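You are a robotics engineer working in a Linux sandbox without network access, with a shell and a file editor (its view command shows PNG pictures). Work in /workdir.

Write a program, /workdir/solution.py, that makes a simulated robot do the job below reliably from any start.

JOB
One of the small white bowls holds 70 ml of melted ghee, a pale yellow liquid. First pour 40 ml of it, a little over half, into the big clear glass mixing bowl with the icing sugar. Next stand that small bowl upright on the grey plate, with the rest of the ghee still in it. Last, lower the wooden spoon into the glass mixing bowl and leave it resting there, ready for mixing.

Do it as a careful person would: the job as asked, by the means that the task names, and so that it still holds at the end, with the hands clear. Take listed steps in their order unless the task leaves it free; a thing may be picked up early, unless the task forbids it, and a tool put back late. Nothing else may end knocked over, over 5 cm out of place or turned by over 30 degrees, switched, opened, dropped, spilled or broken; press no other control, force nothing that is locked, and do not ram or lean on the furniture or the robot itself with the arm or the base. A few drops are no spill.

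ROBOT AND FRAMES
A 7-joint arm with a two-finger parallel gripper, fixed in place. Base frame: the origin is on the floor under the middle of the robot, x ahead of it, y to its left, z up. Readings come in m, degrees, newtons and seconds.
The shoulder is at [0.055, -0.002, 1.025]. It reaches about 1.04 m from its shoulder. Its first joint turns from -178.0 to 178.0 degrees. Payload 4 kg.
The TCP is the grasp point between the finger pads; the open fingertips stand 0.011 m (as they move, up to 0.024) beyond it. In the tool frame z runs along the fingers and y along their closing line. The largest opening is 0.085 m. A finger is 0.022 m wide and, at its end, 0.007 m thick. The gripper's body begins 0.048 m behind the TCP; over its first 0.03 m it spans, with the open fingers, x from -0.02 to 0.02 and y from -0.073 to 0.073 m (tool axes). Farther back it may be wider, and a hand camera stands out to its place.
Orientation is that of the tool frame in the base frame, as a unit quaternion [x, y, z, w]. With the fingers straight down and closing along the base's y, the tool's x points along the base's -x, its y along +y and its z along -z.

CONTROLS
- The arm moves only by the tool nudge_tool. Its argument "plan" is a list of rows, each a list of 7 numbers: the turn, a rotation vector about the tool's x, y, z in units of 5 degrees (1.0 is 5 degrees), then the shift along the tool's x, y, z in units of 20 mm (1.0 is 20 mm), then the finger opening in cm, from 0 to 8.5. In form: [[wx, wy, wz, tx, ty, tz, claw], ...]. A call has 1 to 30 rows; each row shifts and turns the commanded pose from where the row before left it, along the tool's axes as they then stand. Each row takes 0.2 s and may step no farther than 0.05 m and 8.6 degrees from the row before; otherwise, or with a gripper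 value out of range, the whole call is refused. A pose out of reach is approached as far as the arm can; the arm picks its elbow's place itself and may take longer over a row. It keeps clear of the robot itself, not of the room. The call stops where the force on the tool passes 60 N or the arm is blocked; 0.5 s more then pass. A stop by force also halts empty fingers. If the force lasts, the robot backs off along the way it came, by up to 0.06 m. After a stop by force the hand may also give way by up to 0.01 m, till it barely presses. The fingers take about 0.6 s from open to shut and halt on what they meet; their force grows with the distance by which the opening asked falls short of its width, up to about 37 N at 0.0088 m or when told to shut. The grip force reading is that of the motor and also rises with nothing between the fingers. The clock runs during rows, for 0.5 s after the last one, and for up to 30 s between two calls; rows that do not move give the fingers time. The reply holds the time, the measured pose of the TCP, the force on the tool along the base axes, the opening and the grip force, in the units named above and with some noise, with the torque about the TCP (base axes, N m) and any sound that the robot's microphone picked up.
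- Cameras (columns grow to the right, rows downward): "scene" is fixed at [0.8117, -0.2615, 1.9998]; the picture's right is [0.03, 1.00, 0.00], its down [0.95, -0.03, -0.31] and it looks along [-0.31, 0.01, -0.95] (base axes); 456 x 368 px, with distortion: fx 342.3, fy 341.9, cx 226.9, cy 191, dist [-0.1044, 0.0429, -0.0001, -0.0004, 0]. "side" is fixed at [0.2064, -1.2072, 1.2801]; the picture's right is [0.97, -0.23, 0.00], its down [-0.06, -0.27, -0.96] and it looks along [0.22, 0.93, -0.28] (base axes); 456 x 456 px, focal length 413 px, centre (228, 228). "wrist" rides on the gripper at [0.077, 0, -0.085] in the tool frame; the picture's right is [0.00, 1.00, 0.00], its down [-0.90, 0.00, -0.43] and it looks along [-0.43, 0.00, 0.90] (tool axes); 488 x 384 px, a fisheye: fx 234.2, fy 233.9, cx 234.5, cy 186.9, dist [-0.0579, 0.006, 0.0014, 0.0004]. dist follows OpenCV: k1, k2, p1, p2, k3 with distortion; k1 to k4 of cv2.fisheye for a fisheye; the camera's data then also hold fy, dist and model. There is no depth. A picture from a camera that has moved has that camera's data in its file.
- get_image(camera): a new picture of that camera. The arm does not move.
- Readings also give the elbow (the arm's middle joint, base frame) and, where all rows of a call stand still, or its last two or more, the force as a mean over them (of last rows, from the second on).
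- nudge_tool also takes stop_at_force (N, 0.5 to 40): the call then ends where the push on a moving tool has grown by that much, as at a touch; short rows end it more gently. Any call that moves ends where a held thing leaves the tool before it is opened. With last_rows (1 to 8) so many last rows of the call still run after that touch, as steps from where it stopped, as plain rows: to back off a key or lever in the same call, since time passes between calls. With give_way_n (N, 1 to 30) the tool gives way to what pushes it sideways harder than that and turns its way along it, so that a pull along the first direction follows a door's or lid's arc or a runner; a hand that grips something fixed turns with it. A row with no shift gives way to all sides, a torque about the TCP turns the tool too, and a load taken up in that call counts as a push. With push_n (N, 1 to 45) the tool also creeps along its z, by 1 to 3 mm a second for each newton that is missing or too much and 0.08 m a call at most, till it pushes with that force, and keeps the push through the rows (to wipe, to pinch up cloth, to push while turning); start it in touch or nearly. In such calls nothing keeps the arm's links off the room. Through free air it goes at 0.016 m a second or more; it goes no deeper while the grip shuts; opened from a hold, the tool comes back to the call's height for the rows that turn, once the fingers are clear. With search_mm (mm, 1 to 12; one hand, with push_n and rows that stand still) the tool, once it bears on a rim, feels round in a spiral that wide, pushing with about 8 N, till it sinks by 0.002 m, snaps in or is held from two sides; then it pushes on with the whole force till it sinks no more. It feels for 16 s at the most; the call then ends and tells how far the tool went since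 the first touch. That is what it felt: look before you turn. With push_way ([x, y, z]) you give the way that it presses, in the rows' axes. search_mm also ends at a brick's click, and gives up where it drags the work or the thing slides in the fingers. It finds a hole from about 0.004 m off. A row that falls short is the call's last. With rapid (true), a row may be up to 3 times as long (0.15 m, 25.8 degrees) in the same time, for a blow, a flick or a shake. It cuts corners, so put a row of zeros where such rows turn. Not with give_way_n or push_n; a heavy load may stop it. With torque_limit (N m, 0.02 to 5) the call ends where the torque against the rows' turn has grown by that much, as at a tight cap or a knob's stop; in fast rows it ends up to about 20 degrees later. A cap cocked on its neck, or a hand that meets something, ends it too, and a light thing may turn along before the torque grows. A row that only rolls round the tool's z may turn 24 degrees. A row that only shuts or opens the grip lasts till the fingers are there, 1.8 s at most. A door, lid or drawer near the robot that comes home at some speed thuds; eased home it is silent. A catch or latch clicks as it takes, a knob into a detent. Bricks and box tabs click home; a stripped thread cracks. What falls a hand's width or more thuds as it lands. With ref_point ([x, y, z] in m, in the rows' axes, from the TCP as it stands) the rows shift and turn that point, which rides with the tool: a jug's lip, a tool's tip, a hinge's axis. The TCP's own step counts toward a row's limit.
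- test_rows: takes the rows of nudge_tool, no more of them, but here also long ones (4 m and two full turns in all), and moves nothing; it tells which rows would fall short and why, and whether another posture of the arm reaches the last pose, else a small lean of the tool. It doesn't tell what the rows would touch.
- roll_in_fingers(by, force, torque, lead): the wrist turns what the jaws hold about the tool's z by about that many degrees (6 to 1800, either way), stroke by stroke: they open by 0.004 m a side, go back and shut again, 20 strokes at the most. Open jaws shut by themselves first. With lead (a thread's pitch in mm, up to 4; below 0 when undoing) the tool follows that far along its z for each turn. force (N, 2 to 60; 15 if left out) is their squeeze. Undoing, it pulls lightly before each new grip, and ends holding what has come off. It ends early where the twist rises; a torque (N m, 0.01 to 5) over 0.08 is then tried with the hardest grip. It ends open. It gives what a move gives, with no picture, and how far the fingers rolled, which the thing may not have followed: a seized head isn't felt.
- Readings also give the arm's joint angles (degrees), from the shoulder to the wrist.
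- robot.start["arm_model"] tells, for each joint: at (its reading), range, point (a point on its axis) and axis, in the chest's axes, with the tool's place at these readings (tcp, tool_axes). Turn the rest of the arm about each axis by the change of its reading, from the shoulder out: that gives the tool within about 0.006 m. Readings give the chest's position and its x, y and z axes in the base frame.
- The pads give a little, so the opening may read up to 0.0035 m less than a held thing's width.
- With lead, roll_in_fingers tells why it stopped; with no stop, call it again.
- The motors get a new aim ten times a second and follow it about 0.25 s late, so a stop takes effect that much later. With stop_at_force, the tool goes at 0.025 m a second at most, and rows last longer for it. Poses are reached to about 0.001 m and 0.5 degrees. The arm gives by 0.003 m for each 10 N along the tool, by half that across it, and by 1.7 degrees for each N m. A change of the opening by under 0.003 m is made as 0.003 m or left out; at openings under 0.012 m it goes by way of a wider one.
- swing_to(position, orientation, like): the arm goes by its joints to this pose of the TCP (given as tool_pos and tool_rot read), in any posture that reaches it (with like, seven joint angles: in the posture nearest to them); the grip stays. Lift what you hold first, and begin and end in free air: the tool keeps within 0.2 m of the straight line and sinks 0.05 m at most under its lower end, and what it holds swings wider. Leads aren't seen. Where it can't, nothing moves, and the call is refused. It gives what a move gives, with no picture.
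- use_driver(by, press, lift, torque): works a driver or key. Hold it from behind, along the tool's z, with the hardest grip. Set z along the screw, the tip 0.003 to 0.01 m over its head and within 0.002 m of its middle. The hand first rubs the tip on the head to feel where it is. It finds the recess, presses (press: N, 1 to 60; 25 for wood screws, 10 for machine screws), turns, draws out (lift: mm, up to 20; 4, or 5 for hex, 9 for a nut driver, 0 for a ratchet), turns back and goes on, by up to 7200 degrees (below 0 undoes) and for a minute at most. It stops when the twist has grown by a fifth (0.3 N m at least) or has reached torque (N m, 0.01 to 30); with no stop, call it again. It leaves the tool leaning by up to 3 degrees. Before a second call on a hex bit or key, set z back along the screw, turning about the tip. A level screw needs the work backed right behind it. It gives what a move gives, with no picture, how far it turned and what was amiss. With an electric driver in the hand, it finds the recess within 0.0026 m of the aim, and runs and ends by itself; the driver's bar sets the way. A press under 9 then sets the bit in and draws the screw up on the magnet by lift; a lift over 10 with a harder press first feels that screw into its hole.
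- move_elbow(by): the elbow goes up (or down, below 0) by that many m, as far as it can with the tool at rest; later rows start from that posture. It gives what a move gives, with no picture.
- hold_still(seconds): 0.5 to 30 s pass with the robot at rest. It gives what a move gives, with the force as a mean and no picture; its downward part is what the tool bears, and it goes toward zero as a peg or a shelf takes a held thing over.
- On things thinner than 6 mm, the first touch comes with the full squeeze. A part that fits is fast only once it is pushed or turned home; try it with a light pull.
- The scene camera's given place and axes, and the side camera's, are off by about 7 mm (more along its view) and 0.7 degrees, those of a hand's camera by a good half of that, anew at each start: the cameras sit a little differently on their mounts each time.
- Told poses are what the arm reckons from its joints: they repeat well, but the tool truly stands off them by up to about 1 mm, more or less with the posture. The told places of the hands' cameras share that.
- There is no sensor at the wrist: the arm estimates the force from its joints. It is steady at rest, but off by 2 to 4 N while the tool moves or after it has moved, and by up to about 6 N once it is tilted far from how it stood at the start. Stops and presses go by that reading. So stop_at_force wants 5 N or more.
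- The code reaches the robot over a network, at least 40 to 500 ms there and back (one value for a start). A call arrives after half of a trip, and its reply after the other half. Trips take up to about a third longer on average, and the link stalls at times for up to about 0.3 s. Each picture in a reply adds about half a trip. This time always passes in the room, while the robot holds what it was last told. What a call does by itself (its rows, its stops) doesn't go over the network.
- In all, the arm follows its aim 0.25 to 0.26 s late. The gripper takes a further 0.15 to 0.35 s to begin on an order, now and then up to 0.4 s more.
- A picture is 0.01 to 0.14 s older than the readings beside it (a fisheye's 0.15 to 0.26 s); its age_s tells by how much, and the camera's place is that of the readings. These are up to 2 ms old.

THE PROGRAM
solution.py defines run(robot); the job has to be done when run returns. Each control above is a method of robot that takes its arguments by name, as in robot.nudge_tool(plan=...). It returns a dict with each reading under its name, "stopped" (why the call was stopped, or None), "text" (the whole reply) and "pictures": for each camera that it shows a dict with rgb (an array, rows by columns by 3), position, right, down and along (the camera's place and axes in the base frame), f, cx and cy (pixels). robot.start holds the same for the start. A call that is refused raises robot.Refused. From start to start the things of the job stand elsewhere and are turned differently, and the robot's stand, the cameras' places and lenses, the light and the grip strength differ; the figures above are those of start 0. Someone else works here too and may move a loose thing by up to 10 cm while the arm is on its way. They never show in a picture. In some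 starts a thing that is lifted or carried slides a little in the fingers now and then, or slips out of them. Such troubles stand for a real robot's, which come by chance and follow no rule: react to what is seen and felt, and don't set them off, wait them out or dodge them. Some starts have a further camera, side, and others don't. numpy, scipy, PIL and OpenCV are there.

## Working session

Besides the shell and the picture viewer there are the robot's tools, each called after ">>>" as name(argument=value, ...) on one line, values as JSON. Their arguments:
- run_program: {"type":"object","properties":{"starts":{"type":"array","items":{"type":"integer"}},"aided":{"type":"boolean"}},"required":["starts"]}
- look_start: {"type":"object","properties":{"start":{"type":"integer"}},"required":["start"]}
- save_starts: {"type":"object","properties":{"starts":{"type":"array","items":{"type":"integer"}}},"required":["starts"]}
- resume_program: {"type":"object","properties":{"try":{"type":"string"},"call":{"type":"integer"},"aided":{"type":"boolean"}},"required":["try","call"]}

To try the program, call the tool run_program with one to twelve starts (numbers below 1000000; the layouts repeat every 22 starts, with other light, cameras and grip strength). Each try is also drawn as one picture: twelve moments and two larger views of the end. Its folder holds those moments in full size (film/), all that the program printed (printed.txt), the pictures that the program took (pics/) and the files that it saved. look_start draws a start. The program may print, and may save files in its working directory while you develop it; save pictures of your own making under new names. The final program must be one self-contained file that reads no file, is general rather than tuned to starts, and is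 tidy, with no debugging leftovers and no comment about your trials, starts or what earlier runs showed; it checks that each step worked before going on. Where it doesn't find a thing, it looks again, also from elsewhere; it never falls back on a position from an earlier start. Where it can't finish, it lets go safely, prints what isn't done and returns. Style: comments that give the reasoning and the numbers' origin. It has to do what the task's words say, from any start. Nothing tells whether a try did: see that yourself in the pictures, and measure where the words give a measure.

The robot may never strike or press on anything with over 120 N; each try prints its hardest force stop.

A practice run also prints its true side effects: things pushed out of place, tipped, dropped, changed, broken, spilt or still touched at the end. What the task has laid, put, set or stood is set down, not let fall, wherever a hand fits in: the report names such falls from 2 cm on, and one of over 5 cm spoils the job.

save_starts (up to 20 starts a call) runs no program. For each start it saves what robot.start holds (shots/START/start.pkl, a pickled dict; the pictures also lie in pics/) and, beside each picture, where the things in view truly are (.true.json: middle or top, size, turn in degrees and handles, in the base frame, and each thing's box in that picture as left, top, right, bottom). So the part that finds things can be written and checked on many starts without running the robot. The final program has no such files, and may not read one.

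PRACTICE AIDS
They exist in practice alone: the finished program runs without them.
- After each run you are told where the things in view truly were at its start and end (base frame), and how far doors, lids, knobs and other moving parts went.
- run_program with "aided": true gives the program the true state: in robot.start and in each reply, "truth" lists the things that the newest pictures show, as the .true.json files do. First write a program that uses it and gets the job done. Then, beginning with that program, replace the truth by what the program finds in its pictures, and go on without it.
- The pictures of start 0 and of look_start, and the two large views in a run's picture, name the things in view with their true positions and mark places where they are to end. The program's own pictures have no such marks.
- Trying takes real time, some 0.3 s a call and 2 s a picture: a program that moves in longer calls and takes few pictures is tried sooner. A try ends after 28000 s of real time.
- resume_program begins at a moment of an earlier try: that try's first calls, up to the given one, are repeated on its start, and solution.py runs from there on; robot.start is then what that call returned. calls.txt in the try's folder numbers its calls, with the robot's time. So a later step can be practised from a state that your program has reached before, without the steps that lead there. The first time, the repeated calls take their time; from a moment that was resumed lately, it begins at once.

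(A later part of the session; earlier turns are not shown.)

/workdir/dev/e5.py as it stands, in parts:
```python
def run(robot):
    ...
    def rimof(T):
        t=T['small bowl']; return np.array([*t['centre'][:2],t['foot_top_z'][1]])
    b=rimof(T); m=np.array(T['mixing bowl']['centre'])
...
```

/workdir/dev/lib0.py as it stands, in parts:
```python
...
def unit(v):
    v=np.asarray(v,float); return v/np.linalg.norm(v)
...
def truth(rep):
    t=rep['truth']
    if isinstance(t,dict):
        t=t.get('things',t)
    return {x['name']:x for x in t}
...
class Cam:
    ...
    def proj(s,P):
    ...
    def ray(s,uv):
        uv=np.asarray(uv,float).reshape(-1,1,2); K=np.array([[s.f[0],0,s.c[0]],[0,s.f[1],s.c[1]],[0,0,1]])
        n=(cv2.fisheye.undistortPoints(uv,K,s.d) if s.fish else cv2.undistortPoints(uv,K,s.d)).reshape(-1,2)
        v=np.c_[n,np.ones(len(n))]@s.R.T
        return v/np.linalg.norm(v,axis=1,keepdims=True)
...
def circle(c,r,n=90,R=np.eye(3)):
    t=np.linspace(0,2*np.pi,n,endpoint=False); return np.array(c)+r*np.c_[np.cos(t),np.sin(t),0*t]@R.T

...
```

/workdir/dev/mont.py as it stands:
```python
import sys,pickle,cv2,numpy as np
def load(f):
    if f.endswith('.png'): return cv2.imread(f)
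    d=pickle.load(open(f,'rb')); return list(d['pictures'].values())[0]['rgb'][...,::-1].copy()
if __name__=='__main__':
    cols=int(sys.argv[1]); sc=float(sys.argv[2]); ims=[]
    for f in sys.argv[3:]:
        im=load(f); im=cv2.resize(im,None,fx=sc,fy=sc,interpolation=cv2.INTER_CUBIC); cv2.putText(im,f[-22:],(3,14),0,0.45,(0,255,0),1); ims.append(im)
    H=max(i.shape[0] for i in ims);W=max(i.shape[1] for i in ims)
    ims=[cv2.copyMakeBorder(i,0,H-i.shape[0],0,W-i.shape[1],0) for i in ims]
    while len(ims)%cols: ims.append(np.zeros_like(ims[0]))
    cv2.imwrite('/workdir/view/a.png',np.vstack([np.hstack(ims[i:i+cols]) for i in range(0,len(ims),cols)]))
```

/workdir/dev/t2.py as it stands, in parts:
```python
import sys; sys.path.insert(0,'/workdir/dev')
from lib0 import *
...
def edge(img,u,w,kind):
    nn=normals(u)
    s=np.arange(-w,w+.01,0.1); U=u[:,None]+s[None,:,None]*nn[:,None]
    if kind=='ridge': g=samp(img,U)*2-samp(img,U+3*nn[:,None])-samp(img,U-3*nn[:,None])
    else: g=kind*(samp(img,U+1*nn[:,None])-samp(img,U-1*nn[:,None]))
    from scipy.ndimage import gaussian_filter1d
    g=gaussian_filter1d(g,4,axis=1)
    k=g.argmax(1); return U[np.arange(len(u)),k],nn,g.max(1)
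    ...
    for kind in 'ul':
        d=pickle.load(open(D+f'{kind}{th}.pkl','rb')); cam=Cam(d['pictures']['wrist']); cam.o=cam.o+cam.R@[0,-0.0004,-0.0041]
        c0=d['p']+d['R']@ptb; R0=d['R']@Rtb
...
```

>>> run_program(starts=[1,2,9,11,16,21], aided=true)

```text
start 1: the program ran to its end; ended at 113 s after 57 calls; force stops 0; side effects: none; picture: runs/008_start1/film.png
truly, at the start (base frame, m): small bowl middle [0.798, -0.245, 0.888], turned 67.0 degrees; mixing bowl middle [0.746, -0.475, 0.919], turned 88.0 degrees; side plate middle [0.312, -0.204, 0.87], turned 106.0 degrees; wooden spoon middle [0.411, -0.516, 0.869], turned 163.0 degrees; dish of chopped pistachios middle [0.55, -0.05, 0.875], turned -90.0 degrees; pestle middle [0.53, 0.15, 0.879], turned -82.0 degrees; ramekin of semolina middle [0.67, -0.04, 0.883], turned -90.0 degrees; pinch bowl middle [0.613, -0.261, 0.881], turned -90.0 degrees
truly, at the end (base frame, m): small bowl middle [0.796, -0.244, 0.888], turned 66.0 degrees; mixing bowl middle [0.746, -0.475, 0.919], turned 88.0 degrees; side plate middle [0.312, -0.204, 0.87], turned 106.0 degrees; wooden spoon middle [0.411, -0.516, 0.869], turned 163.0 degrees; fluted ramekin middle [0.687, -0.23, 0.879], turned -90.0 degrees; ramekin of gram flour middle [0.79, -0.03, 0.883], turned -90.0 degrees; pinch bowl middle [0.613, -0.261, 0.881], turned -90.0 degrees; ramekin of semolina middle [0.67, -0.04, 0.883], turned -90.0 degrees; clean bowl middle [0.995, -0.185, 0.894], turned -90.0 degrees; bowl of flour middle [0.95, -0.02, 0.894], turned -90.0 degrees; dish of chopped pistachios middle [0.55, -0.05, 0.875], turned -90.0 degrees; place mat middle [0.71, -0.466, 0.861], its own corners [[0.47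, -0.3, 0.862], [0.47, -0.632, 0.862], [0.95, -0.633, 0.862], [0.95, -0.3, 0.862]], 100% lying open; mortar middle [0.69, 0.15, 0.905], turned -90.0 degrees; kitchen scale middle [0.92, 0.15, 0.869], turned -90.0 degrees; utensil drawer middle [0.413, -0.19, 0.742], slid to 0.0 (shut 0.0, open 0.34); pestle middle [0.53, 0.15, 0.879], turned -82.0 degrees
truly, parts that move: kitchen scale tare button slides from 0 (shut) to 2 (open) mm: -0 at the start, -0 to -0 on the way, -0 at the end; utensil drawer slides from 0 (shut) to 340 (open) mm: 0 at the start, 0 to 0 on the way, 0 at the end

start 2: the program ran to its end; ended at 125 s after 57 calls; force stops 0; side effects: none; picture: runs/008_start2/film.png
truly, at the start (base frame, m): small bowl middle [0.803, -0.169, 0.888], turned 108.0 degrees; mixing bowl middle [0.663, -0.5, 0.919], turned -12.0 degrees; side plate middle [0.326, -0.144, 0.87], turned 89.0 degrees; wooden spoon middle [0.306, -0.521, 0.868], turned -138.0 degrees; dish of chopped pistachios middle [0.55, -0.05, 0.875], turned -90.0 degrees; pestle middle [0.53, 0.15, 0.879], turned -82.0 degrees
truly, at the end (base frame, m): small bowl middle [0.817, -0.136, 0.888], turned 121.0 degrees; mixing bowl middle [0.663, -0.5, 0.919], turned -12.0 degrees; side plate middle [0.326, -0.144, 0.87], turned 89.0 degrees; wooden spoon middle [0.306, -0.521, 0.868], turned -138.0 degrees; ramekin of gram flour middle [0.787, -0.017, 0.883], turned -92.0 degrees; ramekin of semolina middle [0.67, -0.04, 0.883], turned -90.0 degrees; bowl of flour middle [0.95, -0.02, 0.894], turned -90.0 degrees; fluted ramekin middle [0.687, -0.23, 0.879], turned -90.0 degrees; kitchen scale tare button middle [0.834, 0.095, 0.879], slid to -0.0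 (shut 0.0, open 0.002); clean bowl middle [0.995, -0.185, 0.894], turned -90.0 degrees; dish of chopped pistachios middle [0.55, -0.05, 0.875], turned -90.0 degrees; pinch bowl middle [0.613, -0.261, 0.881], turned -90.0 degrees; mortar middle [0.69, 0.15, 0.905], turned -90.0 degrees; kitchen scale middle [0.92, 0.15, 0.869], turned -90.0 degrees; pestle middle [0.53, 0.15, 0.879], turned -82.0 degrees; place mat middle [0.71, -0.466, 0.861], its own corners [[0.47, -0.299, 0.862], [0.47, -0.632, 0.862], [0.95, -0.633, 0.862], [0.95, -0.3, 0.862]], 100% lying open
truly, parts that move: kitchen scale tare button slides from 0 (shut) to 2 (open) mm: -0 at the start, -0 to -0 on the way, -0 at the end

start 9: the program ran to its end; ended at 120 s after 57 calls; force stops 0; side effects: none; picture: runs/008_start9/film.png
truly, at the start (base frame, m): small bowl middle [0.799, -0.165, 0.888], turned -78.0 degrees; mixing bowl middle [0.757, -0.452, 0.919], turned 95.0 degrees; side plate middle [0.299, -0.159, 0.87], turned -148.0 degrees; wooden spoon middle [0.406, -0.538, 0.868], turned 89.0 degrees; dish of chopped pistachios middle [0.55, 0.0, 0.875], turned -90.0 degrees; pinch bowl middle [0.613, -0.211, 0.881], turned -90.0 degrees; pestle middle [0.53, 0.2, 0.879], turned -82.0 degrees; ramekin of semolina middle [0.67, 0.01, 0.883], turned -90.0 degrees
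truly, at the end (base frame, m): small bowl middle [0.811, -0.166, 0.888], turned -70.0 degrees; mixing bowl middle [0.757, -0.452, 0.919], turned 95.0 degrees; side plate middle [0.299, -0.159, 0.87], turned -148.0 degrees; wooden spoon middle [0.406, -0.538, 0.868], turned 89.0 degrees; fluted ramekin middle [0.687, -0.18, 0.879], turned -90.0 degrees; ramekin of gram flour middle [0.79, 0.02, 0.883], turned -90.0 degrees; ramekin of semolina middle [0.67, 0.01, 0.883], turned -90.0 degrees; pinch bowl middle [0.613, -0.211, 0.881], turned -90.0 degrees; clean bowl middle [0.995, -0.135, 0.894], turned -90.0 degrees; bowl of flour middle [0.95, 0.03, 0.894], turned -90.0 degrees; kitchen scale tare button middle [0.834, 0.145, 0.879], slid to -0.0 (shut 0.0, open 0.002); dish of chopped pistachios middle [0.55, 0.0, 0.875], turned -90.0 degrees; place mat middle [0.71, -0.416, 0.861], its own corners [[0.47, -0.25, 0.862], [0.47, -0.582, 0.862], [0.95, -0.583, 0.862], [0.95, -0.25, 0.862]], 100% lying open; mortar middle [0.69, 0.2, 0.905], turned -90.0 degrees; kitchen scale middle [0.92, 0.2, 0.869], turned -90.0 degrees; pestle middle [0.53, 0.2, 0.879], turned -82.0 degrees
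truly, parts that move: kitchen scale tare button slides from 0 (shut) to 2 (open) mm: -0 at the start, -0 to -0 on the way, -0 at the end

start 11: the program ran to its end; ended at 119 s after 57 calls; force stops 0; side effects: none; picture: runs/008_start11/film.png
truly, at the start (base frame, m): small bowl middle [0.832, -0.128, 0.888], turned -177.0 degrees; mixing bowl middle [0.588, -0.431, 0.919], turned -92.0 degrees; side plate middle [0.351, -0.057, 0.87], turned 1.0 degrees; wooden spoon middle [0.318, -0.347, 0.868], turned 114.0 degrees
truly, at the end (base frame, m): small bowl middle [0.854, -0.123, 0.888], turned -155.0 degrees; mixing bowl middle [0.588, -0.431, 0.919], turned -92.0 degrees; side plate middle [0.351, -0.057, 0.87], turned 1.0 degrees; wooden spoon middle [0.318, -0.347, 0.868], turned 114.0 degrees; ramekin of gram flour middle [0.79, 0.02, 0.883], turned -90.0 degrees; bowl of flour middle [0.95, 0.03, 0.894], turned -90.0 degrees; fluted ramekin middle [0.687, -0.18, 0.879], turned -90.0 degrees; clean bowl middle [0.995, -0.135, 0.894], turned -90.0 degrees; ramekin of semolina middle [0.67, 0.01, 0.883], turned -90.0 degrees; kitchen scale tare button middle [0.834, 0.145, 0.879], slid to -0.0 (shut 0.0, open 0.002); pinch bowl middle [0.613, -0.211, 0.881], turned -90.0 degrees; dish of chopped pistachios middle [0.55, 0.0, 0.875], turned -90.0 degrees; kitchen scale middle [0.92, 0.2, 0.869], turned -90.0 degrees; mortar middle [0.69, 0.2, 0.905], turned -90.0 degrees; place mat middle [0.71, -0.416, 0.861], its own corners [[0.47, -0.249, 0.862], [0.47, -0.582, 0.862], [0.95, -0.583, 0.862], [0.95, -0.25, 0.862]], 100% lying open; pestle middle [0.53, 0.2, 0.879], turned -82.0 degrees
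truly, parts that move: kitchen scale tare button slides from 0 (shut) to 2 (open) mm: -0 at the start, -0 to -0 on the way, -0 at the end; utensil drawer slides from 0 (shut) to 340 (open) mm: 0 at the start, 0 to 0 on the way, 0 at the end

start 16: the program ran to its end; ended at 110 s after 57 calls; force stops 0; side effects: none; picture: runs/008_start16/film.png
truly, at the start (base frame, m): small bowl middle [0.78, -0.255, 0.888], turned -90.0 degrees; mixing bowl middle [0.639, -0.472, 0.919], turned 180.0 degrees; side plate middle [0.322, -0.219, 0.87], turned 153.0 degrees; wooden spoon middle [0.288, -0.651, 0.868], turned -116.0 degrees
truly, at the end (base frame, m): small bowl middle [0.801, -0.253, 0.888], turned -83.0 degrees; mixing bowl middle [0.639, -0.472, 0.919], turned 180.0 degrees; side plate middle [0.322, -0.219, 0.87], turned 153.0 degrees; wooden spoon middle [0.288, -0.651, 0.868], turned -116.0 degrees; fluted ramekin middle [0.687, -0.23, 0.879], turned -90.0 degrees; pinch bowl middle [0.613, -0.261, 0.881], turned -90.0 degrees; ramekin of gram flour middle [0.79, -0.03, 0.883], turned -90.0 degrees; ramekin of semolina middle [0.67, -0.04, 0.883], turned -90.0 degrees; clean bowl middle [0.995, -0.185, 0.894], turned -90.0 degrees; bowl of flour middle [0.95, -0.02, 0.894], turned -90.0 degrees; place mat middle [0.71, -0.466, 0.861], its own corners [[0.47, -0.3, 0.862], [0.47, -0.632, 0.862], [0.95, -0.633, 0.862], [0.95, -0.3, 0.862]], 100% lying open; dish of chopped pistachios middle [0.55, -0.05, 0.875], turned -90.0 degrees; kitchen scale tare button middle [0.834, 0.095, 0.879], slid to -0.0 (shut 0.0, open 0.002); mortar middle [0.69, 0.15, 0.905], turned -90.0 degrees; kitchen scale middle [0.92, 0.15, 0.869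], turned -90.0 degrees; pestle middle [0.53, 0.15, 0.879], turned -82.0 degrees
truly, parts that move: kitchen scale tare button slides from 0 (shut) to 2 (open) mm: -0 at the start, -0 to -0 on the way, -0 at the end

start 21: the program ran to its end; ended at 113 s after 57 calls; force stops 0; side effects: none; picture: runs/008_start21/film.png
truly, at the start (base frame, m): small bowl middle [0.793, -0.17, 0.888], turned -9.0 degrees; mixing bowl middle [0.652, -0.483, 0.919], turned -177.0 degrees; side plate middle [0.271, -0.018, 0.87], turned -82.0 degrees; wooden spoon middle [0.304, -0.557, 0.868], turned -134.0 degrees; dish of chopped pistachios middle [0.55, 0.0, 0.875], turned -90.0 degrees; pestle middle [0.53, 0.2, 0.879], turned -82.0 degrees
truly, at the end (base frame, m): small bowl middle [0.795, -0.166, 0.888], turned -7.0 degrees; mixing bowl middle [0.652, -0.483, 0.919], turned -177.0 degrees; side plate middle [0.271, -0.018, 0.87], turned -82.0 degrees; wooden spoon middle [0.304, -0.557, 0.868], turned -134.0 degrees; fluted ramekin middle [0.687, -0.18, 0.879], turned -90.0 degrees; ramekin of gram flour middle [0.79, 0.02, 0.883], turned -90.0 degrees; ramekin of semolina middle [0.67, 0.01, 0.883], turned -90.0 degrees; pinch bowl middle [0.613, -0.211, 0.881], turned -90.0 degrees; clean bowl middle [0.995, -0.135, 0.894], turned -90.0 degrees; bowl of flour middle [0.95, 0.03, 0.894], turned -90.0 degrees; dish of chopped pistachios middle [0.55, 0.0, 0.875], turned -90.0 degrees; kitchen scale tare button middle [0.834, 0.145, 0.879], slid to -0.0 (shut 0.0, open 0.002); place mat middle [0.71, -0.416, 0.861], its own corners [[0.47, -0.249, 0.862], [0.47, -0.582, 0.862], [0.95, -0.582, 0.862], [0.95, -0.249, 0.862]], 100%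 lying open; mortar middle [0.69, 0.2, 0.905], turned -90.0 degrees; kitchen scale middle [0.92, 0.2, 0.869], turned -90.0 degrees; pestle middle [0.53, 0.2, 0.879], turned -82.0 degrees
truly, parts that move: kitchen scale tare button slides from 0 (shut) to 2 (open) mm: -0 at the start, -0 to -0 on the way, -0 at the end
```

```bash
cd /workdir/runs; for d in 008_*; do echo $d; awk '{ if ($1=="open") printf "\n"; printf "%s | ", $0}' $d/log.txt | sed -E 's/ w [0-9.]+ [0-9.]+ / /g; s/t=[0-9.]+ //g; s/\.//g; s/(out|in|tilt) //g; s/stopped in row[^|]*/STOP/g; s/  +/ /g'; echo; grep shut $d/log.txt | awk '{printf "%s %s; ", $(NF-1), $NF}'; echo; done
```

```text
008_start1

open 33 13 [-16 38 37] 0 | shut [-17 38 36] 1 | up [-17 37 37] 0 | top [-16 38 36] 1 | [-16 37 36] 1 | [-17 37 37] 1 | [-16 38 36] 0 | [-17 37 37] 0 | [-16 37 36] 1 | [-16 37 37] 1 | low [-16 37 37] 1 | down [-16 38 37] 0 stopped row 9: the force on the tool changed by as much a | 
open 22 13 [-10 38 40] 0 | shut [-11 37 40] 0 | up [-10 37 40] 0 | top [-10 37 40] 0 | [-11 37 39] 0 | [-10 36 40] 1 | [-10 37 40] 1 | [-10 37 40] 0 | [-10 37 40] 0 | [-10 37 40] 1 | low [-10 37 40] 1 | down [-10 37 40] 0 stopped row 9: the force on the tool changed by as much a | 
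open 33 17 [-17 36 40] 0 | shut [-17 37 38] 4 | up [-17 37 39] 4 | top [-17 36 39] 4 | [-17 37 38] 4 | [-17 37 38] 4 | [-17 37 38] 4 | [-16 37 38] 4 | [-16 37 38] 4 | [-16 37 39] 4 | low [-17 37 38] 4 | down [-17 37 38] 4 | 
0.0068 24.7; 0.0056 24.7; 0.0065 25.0; 
008_start11

open 33 13 [-16 38 37] 0 | shut [-16 37 37] 1 | up [-16 37 37] 1 | top [-15 37 39] 3 | [-15 37 39] 3 | [-16 37 39] 4 | [-16 37 39] 3 | [-14 37 43] 6 | [-14 37 42] 6 | [-14 37 43] 6 | low [-14 37 42] 6 | down [-14 37 42] 6 stopped row 9: the force on the tool changed by as much a | 
open 22 13 [-10 38 40] 0 | shut [-10 37 40] 1 | up [-10 37 39] 1 | top [-11 37 44] 3 | [-10 37 44] 3 | [-10 37 44] 3 | [-10 37 44] 2 | [-10 38 44] 3 | [-10 37 44] 3 | [-11 37 44] 3 | low [-10 37 44] 3 | down [-10 37 44] 3 stopped row 9: the force on the tool changed by as much a | 
open 33 17 [-18 36 39] 0 | shut [-16 36 38] 5 | up [-15 36 38] 5 | top [-15 36 38] 5 | [-14 37 40] 6 | [-15 37 41] 6 | [-15 37 40] 6 | [-14 36 40] 7 | [-14 36 40] 6 | [-12 36 44] 10 | low [-12 37 44] 10 | down [-11 36 44] 10 stopped row 9: the force on the tool changed by as much | 
0.0068 27.1; 0.0064 26.9; 0.006 26.6; 
008_start16

open 33 13 [-17 39 38] 0 | shut [-16 37 38] 1 | up [-16 37 38] 1 | top [-16 38 38] 0 | [-17 37 38] 0 | [-17 38 41] 2 | [-17 38 40] 1 | [-17 37 41] 2 | [-17 38 45] 2 | [-18 37 46] 1 | low [-18 37 47] 1 | down [-18 38 45] 1 stopped row 9: the force on the tool changed by as much a | 
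open 22 13 [-9 38 39] 0 | shut [-11 38 39] 1 | up [-11 37 39] 1 | top [-10 38 42] 2 | [-11 37 41] 2 | [-11 38 41] 2 | [-11 38 41] 2 | [-10 37 41] 2 | [-9 38 42] 4 | [-10 38 43] 4 | low [-9 37 42] 4 | down [-9 37 42] 3 stopped row 9: the force on the tool changed by as much as w | 
open 33 17 [-17 37 39] 0 | shut [-17 35 37] 4 | up [-17 36 36] 4 | top [-17 36 37] 4 | [-15 37 40] 7 | [-15 36 41] 7 | [-14 37 40] 7 | [-15 36 41] 7 | [-10 37 47] 14 | [-10 37 47] 15 | low [-11 37 47] 14 | down [-11 37 46] 14 stopped row 9: the force on the tool changed by as much | 
0.0067 20.4; 0.0061 20.2; 0.0064 21.0; 
008_start2

open 33 13 [-17 39 37] 0 | shut [-15 37 36] 2 | up [-15 36 40] 3 | top [-13 35 51] 10 | [-20 30 60] 11 | [-19 30 59] 12 | [-21 30 61] 12 | [-19 30 59] 12 | [-22 26 63] 16 | [-21 25 63] 16 | low [-23 23 64] 19 | down [-28 16 64] 28 stopped row 3: the force on the tool changed by as much | 
open 22 13 [-13 35 46] 0 | shut [-9 37 38] 0 | up [-9 37 39] 1 | top [-8 37 41] 4 | [-9 37 43] 5 | [-8 38 41] 5 | [-8 37 43] 4 | [-8 38 42] 4 | [-8 38 42] 4 | [-8 37 42] 4 | low [-8 37 42] 5 | down [-8 37 41] 4 stopped row 9: the force on the tool changed by as much as w | 
open 33 17 [-17 36 40] 0 | shut [-16 36 39] 4 | up [-17 36 39] 4 | top [-16 37 42] 5 | [-17 37 44] 5 | [-16 37 43] 6 | [-17 37 44] 5 | [-17 37 44] 5 | [-16 37 45] 5 | [-16 37 45] 5 | low [-17 37 47] 6 | down [-16 37 46] 6 stopped row 9: the force on the tool changed by as much | 
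0.0061 22.6; 0.0065 23.9; 0.0061 23.1; 
008_start21

open 33 13 [-16 39 37] 0 | shut [-16 37 38] 1 | up [-16 36 38] 1 | top [-16 37 37] 1 | [-16 37 38] 1 | [-16 37 38] 1 | [-16 37 38] 1 | [-16 37 38] 1 | [-17 37 39] 1 | [-16 37 38] 1 | low [-16 36 38] 1 | down [-16 36 38] 1 | 
open 22 13 [-10 39 40] 0 | shut [-10 37 40] 1 | up [-10 37 40] 1 | top [-10 37 40] 1 | [-11 37 41] 1 | [-11 36 40] 1 | [-10 36 41] 0 | [-10 36 41] 1 | [-10 36 42] 1 | [-10 36 41] 1 | low [-10 36 41] 1 | down [-10 37 40] 1 stopped row 9: the force on the tool changed by as much a | 
open 33 17 [-17 36 39] 0 | shut [-15 36 39] 4 | up [-15 36 39] 4 | top [-15 36 38] 4 | [-17 36 39] 4 | [-15 36 38] 4 | [-16 36 39] 4 | [-16 37 39] 4 | [-16 37 39] 4 | [-15 37 39] 4 | low [-15 37 38] 4 | down [-15 36 39] 4 | 
0.0064 29.3; 0.0052 28.0; 0.0064 29.8; 
008_start9

open 33 13 [-17 38 37] 0 | shut [-18 37 37] 2 | up [-18 37 37] 1 | top [-18 37 37] 1 | [-17 36 38] 1 | [-17 37 37] 1 | [-18 37 37] 1 | [-18 37 37] 1 | [-16 37 40] 5 | [-14 37 42] 8 | low [-14 38 42] 8 | down [-14 37 41] 8 stopped row 9: the force on the tool changed by as much a | 
open 22 13 [-9 38 40] 0 | shut [-10 37 40] 1 | up [-10 37 40] 1 | top [-10 37 39] 1 | [-10 37 40] 1 | [-10 37 40] 1 | [-10 37 40] 0 | [-10 38 39] 1 | [-11 36 41] 1 | [-10 38 40] 1 | low [-10 37 40] 1 | down [-10 37 40] 1 | 
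open 33 17 [-18 36 39] 0 | shut [-17 37 36] 5 | up [-17 37 39] 6 | top [-17 37 39] 5 | [-17 37 39] 5 | [-17 37 39] 6 | [-17 37 39] 5 | [-17 37 40] 5 | [-17 37 39] 5 | [-17 37 40] 6 | low [-16 38 40] 6 | down [-16 37 40] 6 stopped row 9: the force on the tool changed by as much a | 
0.0065 43.5; 0.0065 43.0; 0.0065 43.3; 
```

```bash
cd /workdir; cat > dev/t3.py <<'EOF'
import sys,glob; sys.path.insert(0,'/workdir/dev')
from t2 import *
RI=0.0447
def fit(f):
    d=pickle.load(open(f,'rb')); cam=Cam(d['pictures']['wrist']); t=truth(d)['small bowl']; b=np.array([*t['centre'][:2],t['foot_top_z'][1]-0.0007]); b0=b.copy()
    I=cam.rgb.astype(float)
    for w in (7,3,2):
        u=cam.proj(circle(b,RI,120)); e,nn,g=edge(I[...,0],u,w,1); dd=cam.ray(e)
        far=np.sum((circle(b,RI,120)-b)*unit(b-cam.o),1)>-RI*0.2
        ok=(g>6)&far
        r=least_squares(lambda x:np.sum((cam.proj(circle(x,RI,120))-e)*nn,1)[ok],b,loss='cauchy',f_scale=0.15*w,x_scale=0.001); b=r.x
    m1=np.median(np.abs(r.fun))
    def vis(P):
        Q=cam.o+(P-cam.o)*((b[2]-cam.o[2])/(P[:,2]-cam.o[2]))[:,None]; return np.linalg.norm(Q-b,axis=1)<RI-0.0025
    best=-1
    for dd in np.arange(0.018,0.044,0.001):
        P=circle(b-Z*dd,np.interp(dd,[0.013,0.026,0.034,0.04,0.045],[0.0418,0.0375,0.034,0.03,0.025]),120); e,nn,g=edge(I[...,2],cam.proj(P),0.5,1); s=g[vis(P)].mean()
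        if s>best: best=s; x=np.array([dd,np.linalg.norm(P[0,:2]-b[:2])])
    for w in (3,2):
        P=circle(b-Z*x[0],x[1],120); e,nn,g=edge(I[...,2],cam.proj(P),w,1); ok=vis(P)&(g>8)
        r=least_squares(lambda x:np.sum((cam.proj(circle(b-Z*x[0],x[1],120))-e)*nn,1)[ok],x,loss='cauchy',f_scale=0.15*w,x_scale=0.001); x=r.x
    print(f[-26:],'camoff',(cam.R.T@(b0-b)*1000).round(1),'d,r',(x*1000).round(2),round(m1,2),np.median(np.abs(r.fun)).round(2),'dist',np.linalg.norm(b-cam.o).round(3))
for f in sorted(glob.glob('/workdir/runs/007_start11/[cw][0-3]_?.pkl'))+sorted(glob.glob('/workdir/runs/004_start0/b[1-3].pkl'))+sorted(glob.glob('/workdir/runs/008_*/v1.pkl'))+glob.glob('/workdir/runs/007_start22/v0.pkl'): fit(f)
EOF
python3 dev/t3.py; python3 dev/mont.py 4 0.95 runs/008_*/v0.pkl runs/008_*/v1.pkl
```

```text
/runs/007_start11/c0_0.pkl camoff [ 4.9  1.1 -6.5] d,r [25.13 37.89] 0.1 0.35 dist 0.227
/runs/007_start11/c0_1.pkl camoff [ 4.1  1.3 -5.5] d,r [25.77 38.05] 0.12 0.35 dist 0.165
/runs/007_start11/w0_0.pkl camoff [ 4.6  1.9 -6. ] d,r [25.2  38.37] 0.1 0.36 dist 0.228
/runs/007_start11/w0_1.pkl camoff [ 4.4  0.9 -6. ] d,r [24.15 37.67] 0.18 0.43 dist 0.167
/runs/007_start11/w1_0.pkl camoff [ 5.1  0.9 -5.7] d,r [28.68 36.5 ] 0.13 0.32 dist 0.23
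/runs/007_start11/w1_1.pkl camoff [ 4.6  0.5 -5.2] d,r [28.23 35.76] 0.2 0.34 dist 0.168
/runs/007_start11/w2_0.pkl camoff [ 3.8  1.4 -7. ] d,r [36.73 32.89] 0.1 0.34 dist 0.234
/runs/007_start11/w2_1.pkl camoff [ 3.9  1.3 -5.6] d,r [35.46 31.98] 0.18 0.52 dist 0.172
/runs/007_start11/w3_0.pkl camoff [ 4.9  1.5 -5.5] d,r [35.82 32.37] 0.11 0.35 dist 0.229
/runs/007_start11/w3_1.pkl camoff [ 4.6  1.7 -5.2] d,r [36.04 32.01] 0.22 0.59 dist 0.166
dir/runs/004_start0/b1.pkl camoff [ 1.1  0.4 -4.7] d,r [25.14 37.86] 0.12 0.23 dist 0.178
dir/runs/004_start0/b2.pkl camoff [ 1.1  0.4 -5.2] d,r [25.42 37.95] 0.12 0.39 dist 0.172
dir/runs/004_start0/b3.pkl camoff [ 0.8  0.1 -5.4] d,r [25.14 37.73] 0.1 0.25 dist 0.187
dir/runs/008_start1/v1.pkl camoff [ 1.1 -2.4 -7.5] d,r [25.77 38.05] 0.12 0.29 dist 0.178
ir/runs/008_start11/v1.pkl camoff [ 4.4  1.3 -6.7] d,r [25.34 37.85] 0.1 0.45 dist 0.177
ir/runs/008_start16/v1.pkl camoff [-0.3  1.9 -6.6] d,r [25.18 38.06] 0.17 0.25 dist 0.177
dir/runs/008_start2/v1.pkl camoff [-2.  -4.2 -1.2] d,r [25.3  38.04] 0.19 0.28 dist 0.173
ir/runs/008_start21/v1.pkl camoff [-2.4  3.9 -1.7] d,r [25.43 38.  ] 0.17 0.5 dist 0.172
dir/runs/008_start9/v1.pkl camoff [-1.2 -2.  -8.5] d,r [25.19 37.9 ] 0.09 0.38 dist 0.179
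ir/runs/007_start22/v0.pkl camoff [-3.  -1.7 -3.4] d,r [25.7  38.27] 0.09 0.33 dist 0.304
```

View /workdir/view/a.png

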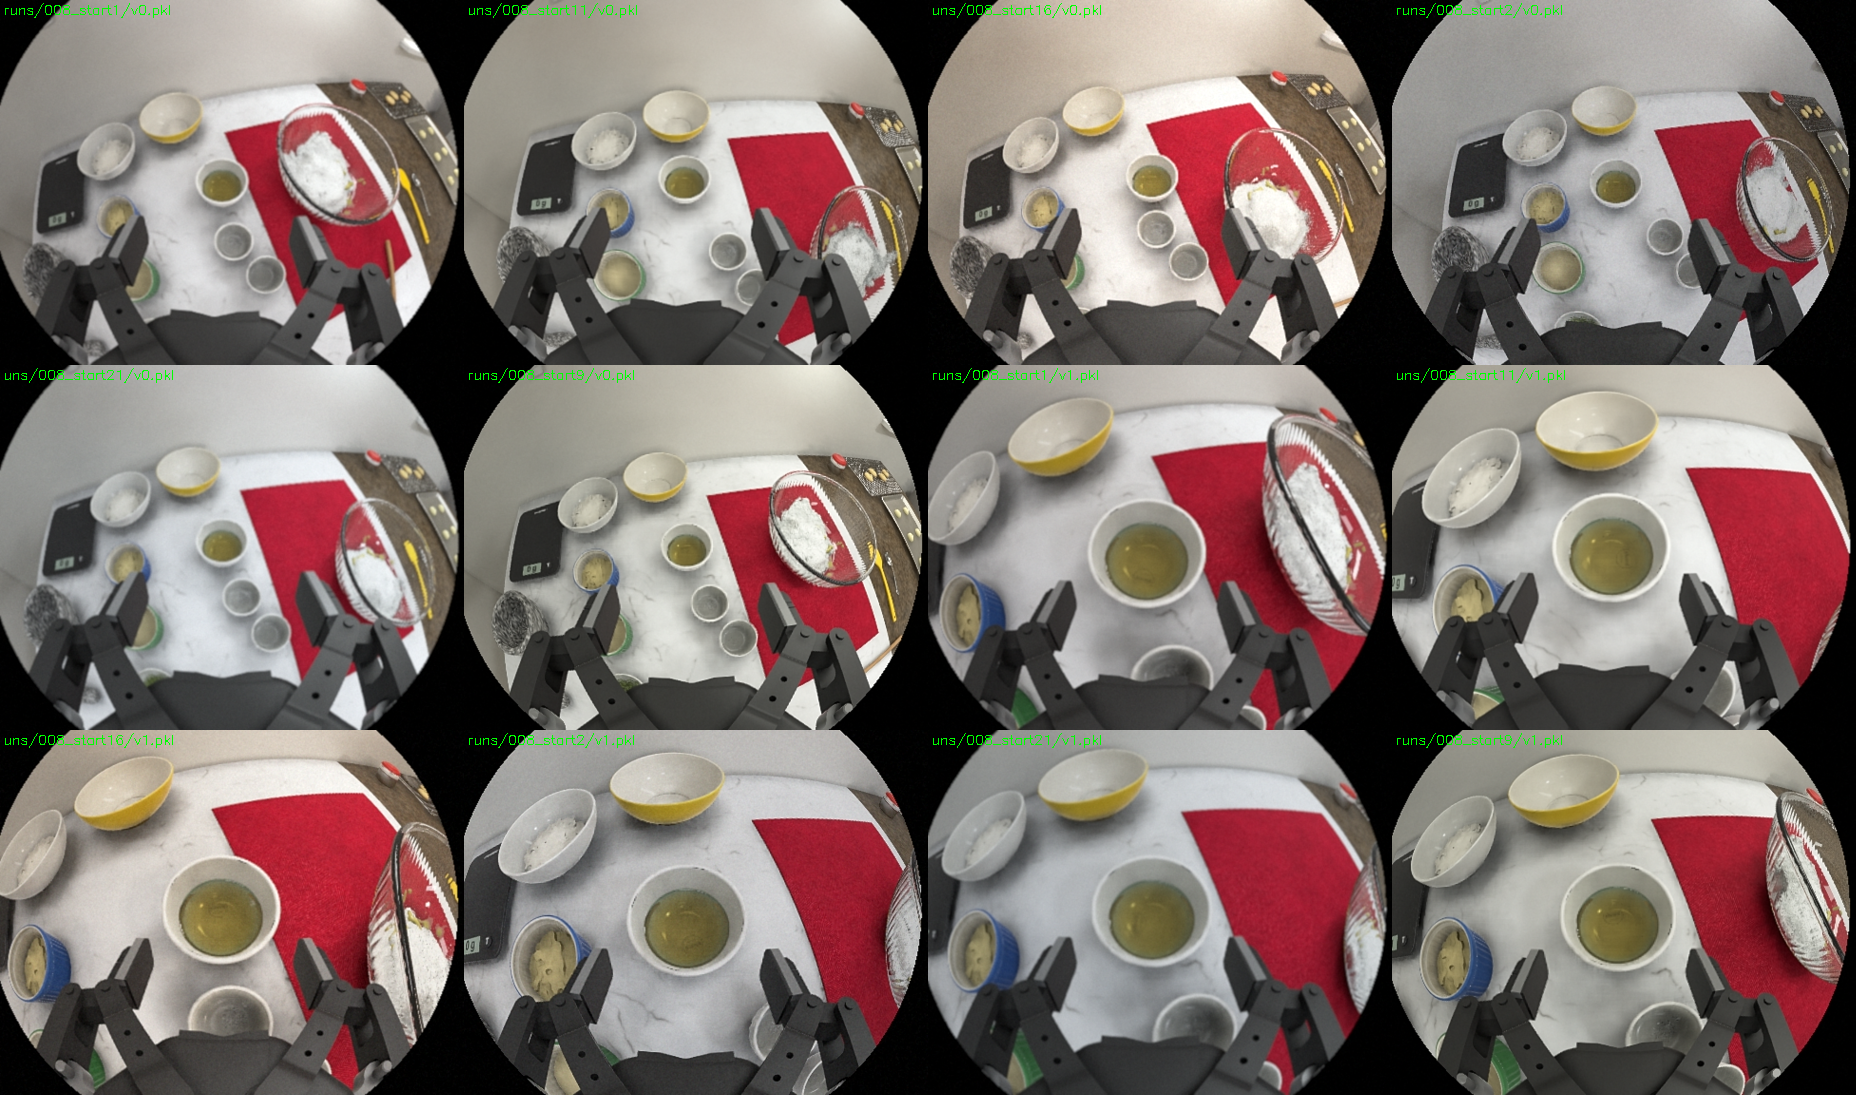

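>>> save_starts(starts=[40,41,42,43,44,45,46,47,48,49,50,51,52,53,54,55,56,57,58,59])

```text
shots/40: start.pkl, pics/000_scene.true.json, pics/000_wrist.true.json, pics/000_side.true.json
shots/41: start.pkl, pics/000_scene.true.json, pics/000_wrist.true.json, pics/000_side.true.json
shots/42: start.pkl, pics/000_scene.true.json, pics/000_wrist.true.json, pics/000_side.true.json
shots/43: start.pkl, pics/000_scene.true.json, pics/000_wrist.true.json, pics/000_side.true.json
shots/44: start.pkl, pics/000_scene.true.json, pics/000_wrist.true.json, pics/000_side.true.json
shots/45: start.pkl, pics/000_scene.true.json, pics/000_wrist.true.json, pics/000_side.true.json
shots/46: start.pkl, pics/000_scene.true.json, pics/000_wrist.true.json, pics/000_side.true.json
shots/47: start.pkl, pics/000_scene.true.json, pics/000_wrist.true.json, pics/000_side.true.json
shots/48: start.pkl, pics/000_scene.true.json, pics/000_wrist.true.json, pics/000_side.true.json
shots/49: start.pkl, pics/000_scene.true.json, pics/000_wrist.true.json, pics/000_side.true.json
shots/50: start.pkl, pics/000_scene.true.json, pics/000_wrist.true.json, pics/000_side.true.json
shots/51: start.pkl, pics/000_scene.true.json, pics/000_wrist.true.json, pics/000_side.true.json
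shots/52: start.pkl, pics/000_scene.true.json, pics/000_wrist.true.json, pics/000_side.true.json
shots/53: start.pkl, pics/000_scene.true.json, pics/000_wrist.true.json, pics/000_side.true.json
shots/54: start.pkl, pics/000_scene.true.json, pics/000_wrist.true.json, pics/000_side.true.json
shots/55: start.pkl, pics/000_scene.true.json, pics/000_wrist.true.json, pics/000_side.true.json
shots/56: start.pkl, pics/000_scene.true.json, pics/000_wrist.true.json, pics/000_side.true.json
shots/57: start.pkl, pics/000_scene.true.json, pics/000_wrist.true.json, pics/000_side.true.json
shots/58: start.pkl, pics/000_scene.true.json, pics/000_wrist.true.json, pics/000_side.true.json
shots/59: start.pkl, pics/000_scene.true.json, pics/000_wrist.true.json, pics/000_side.true.json
```

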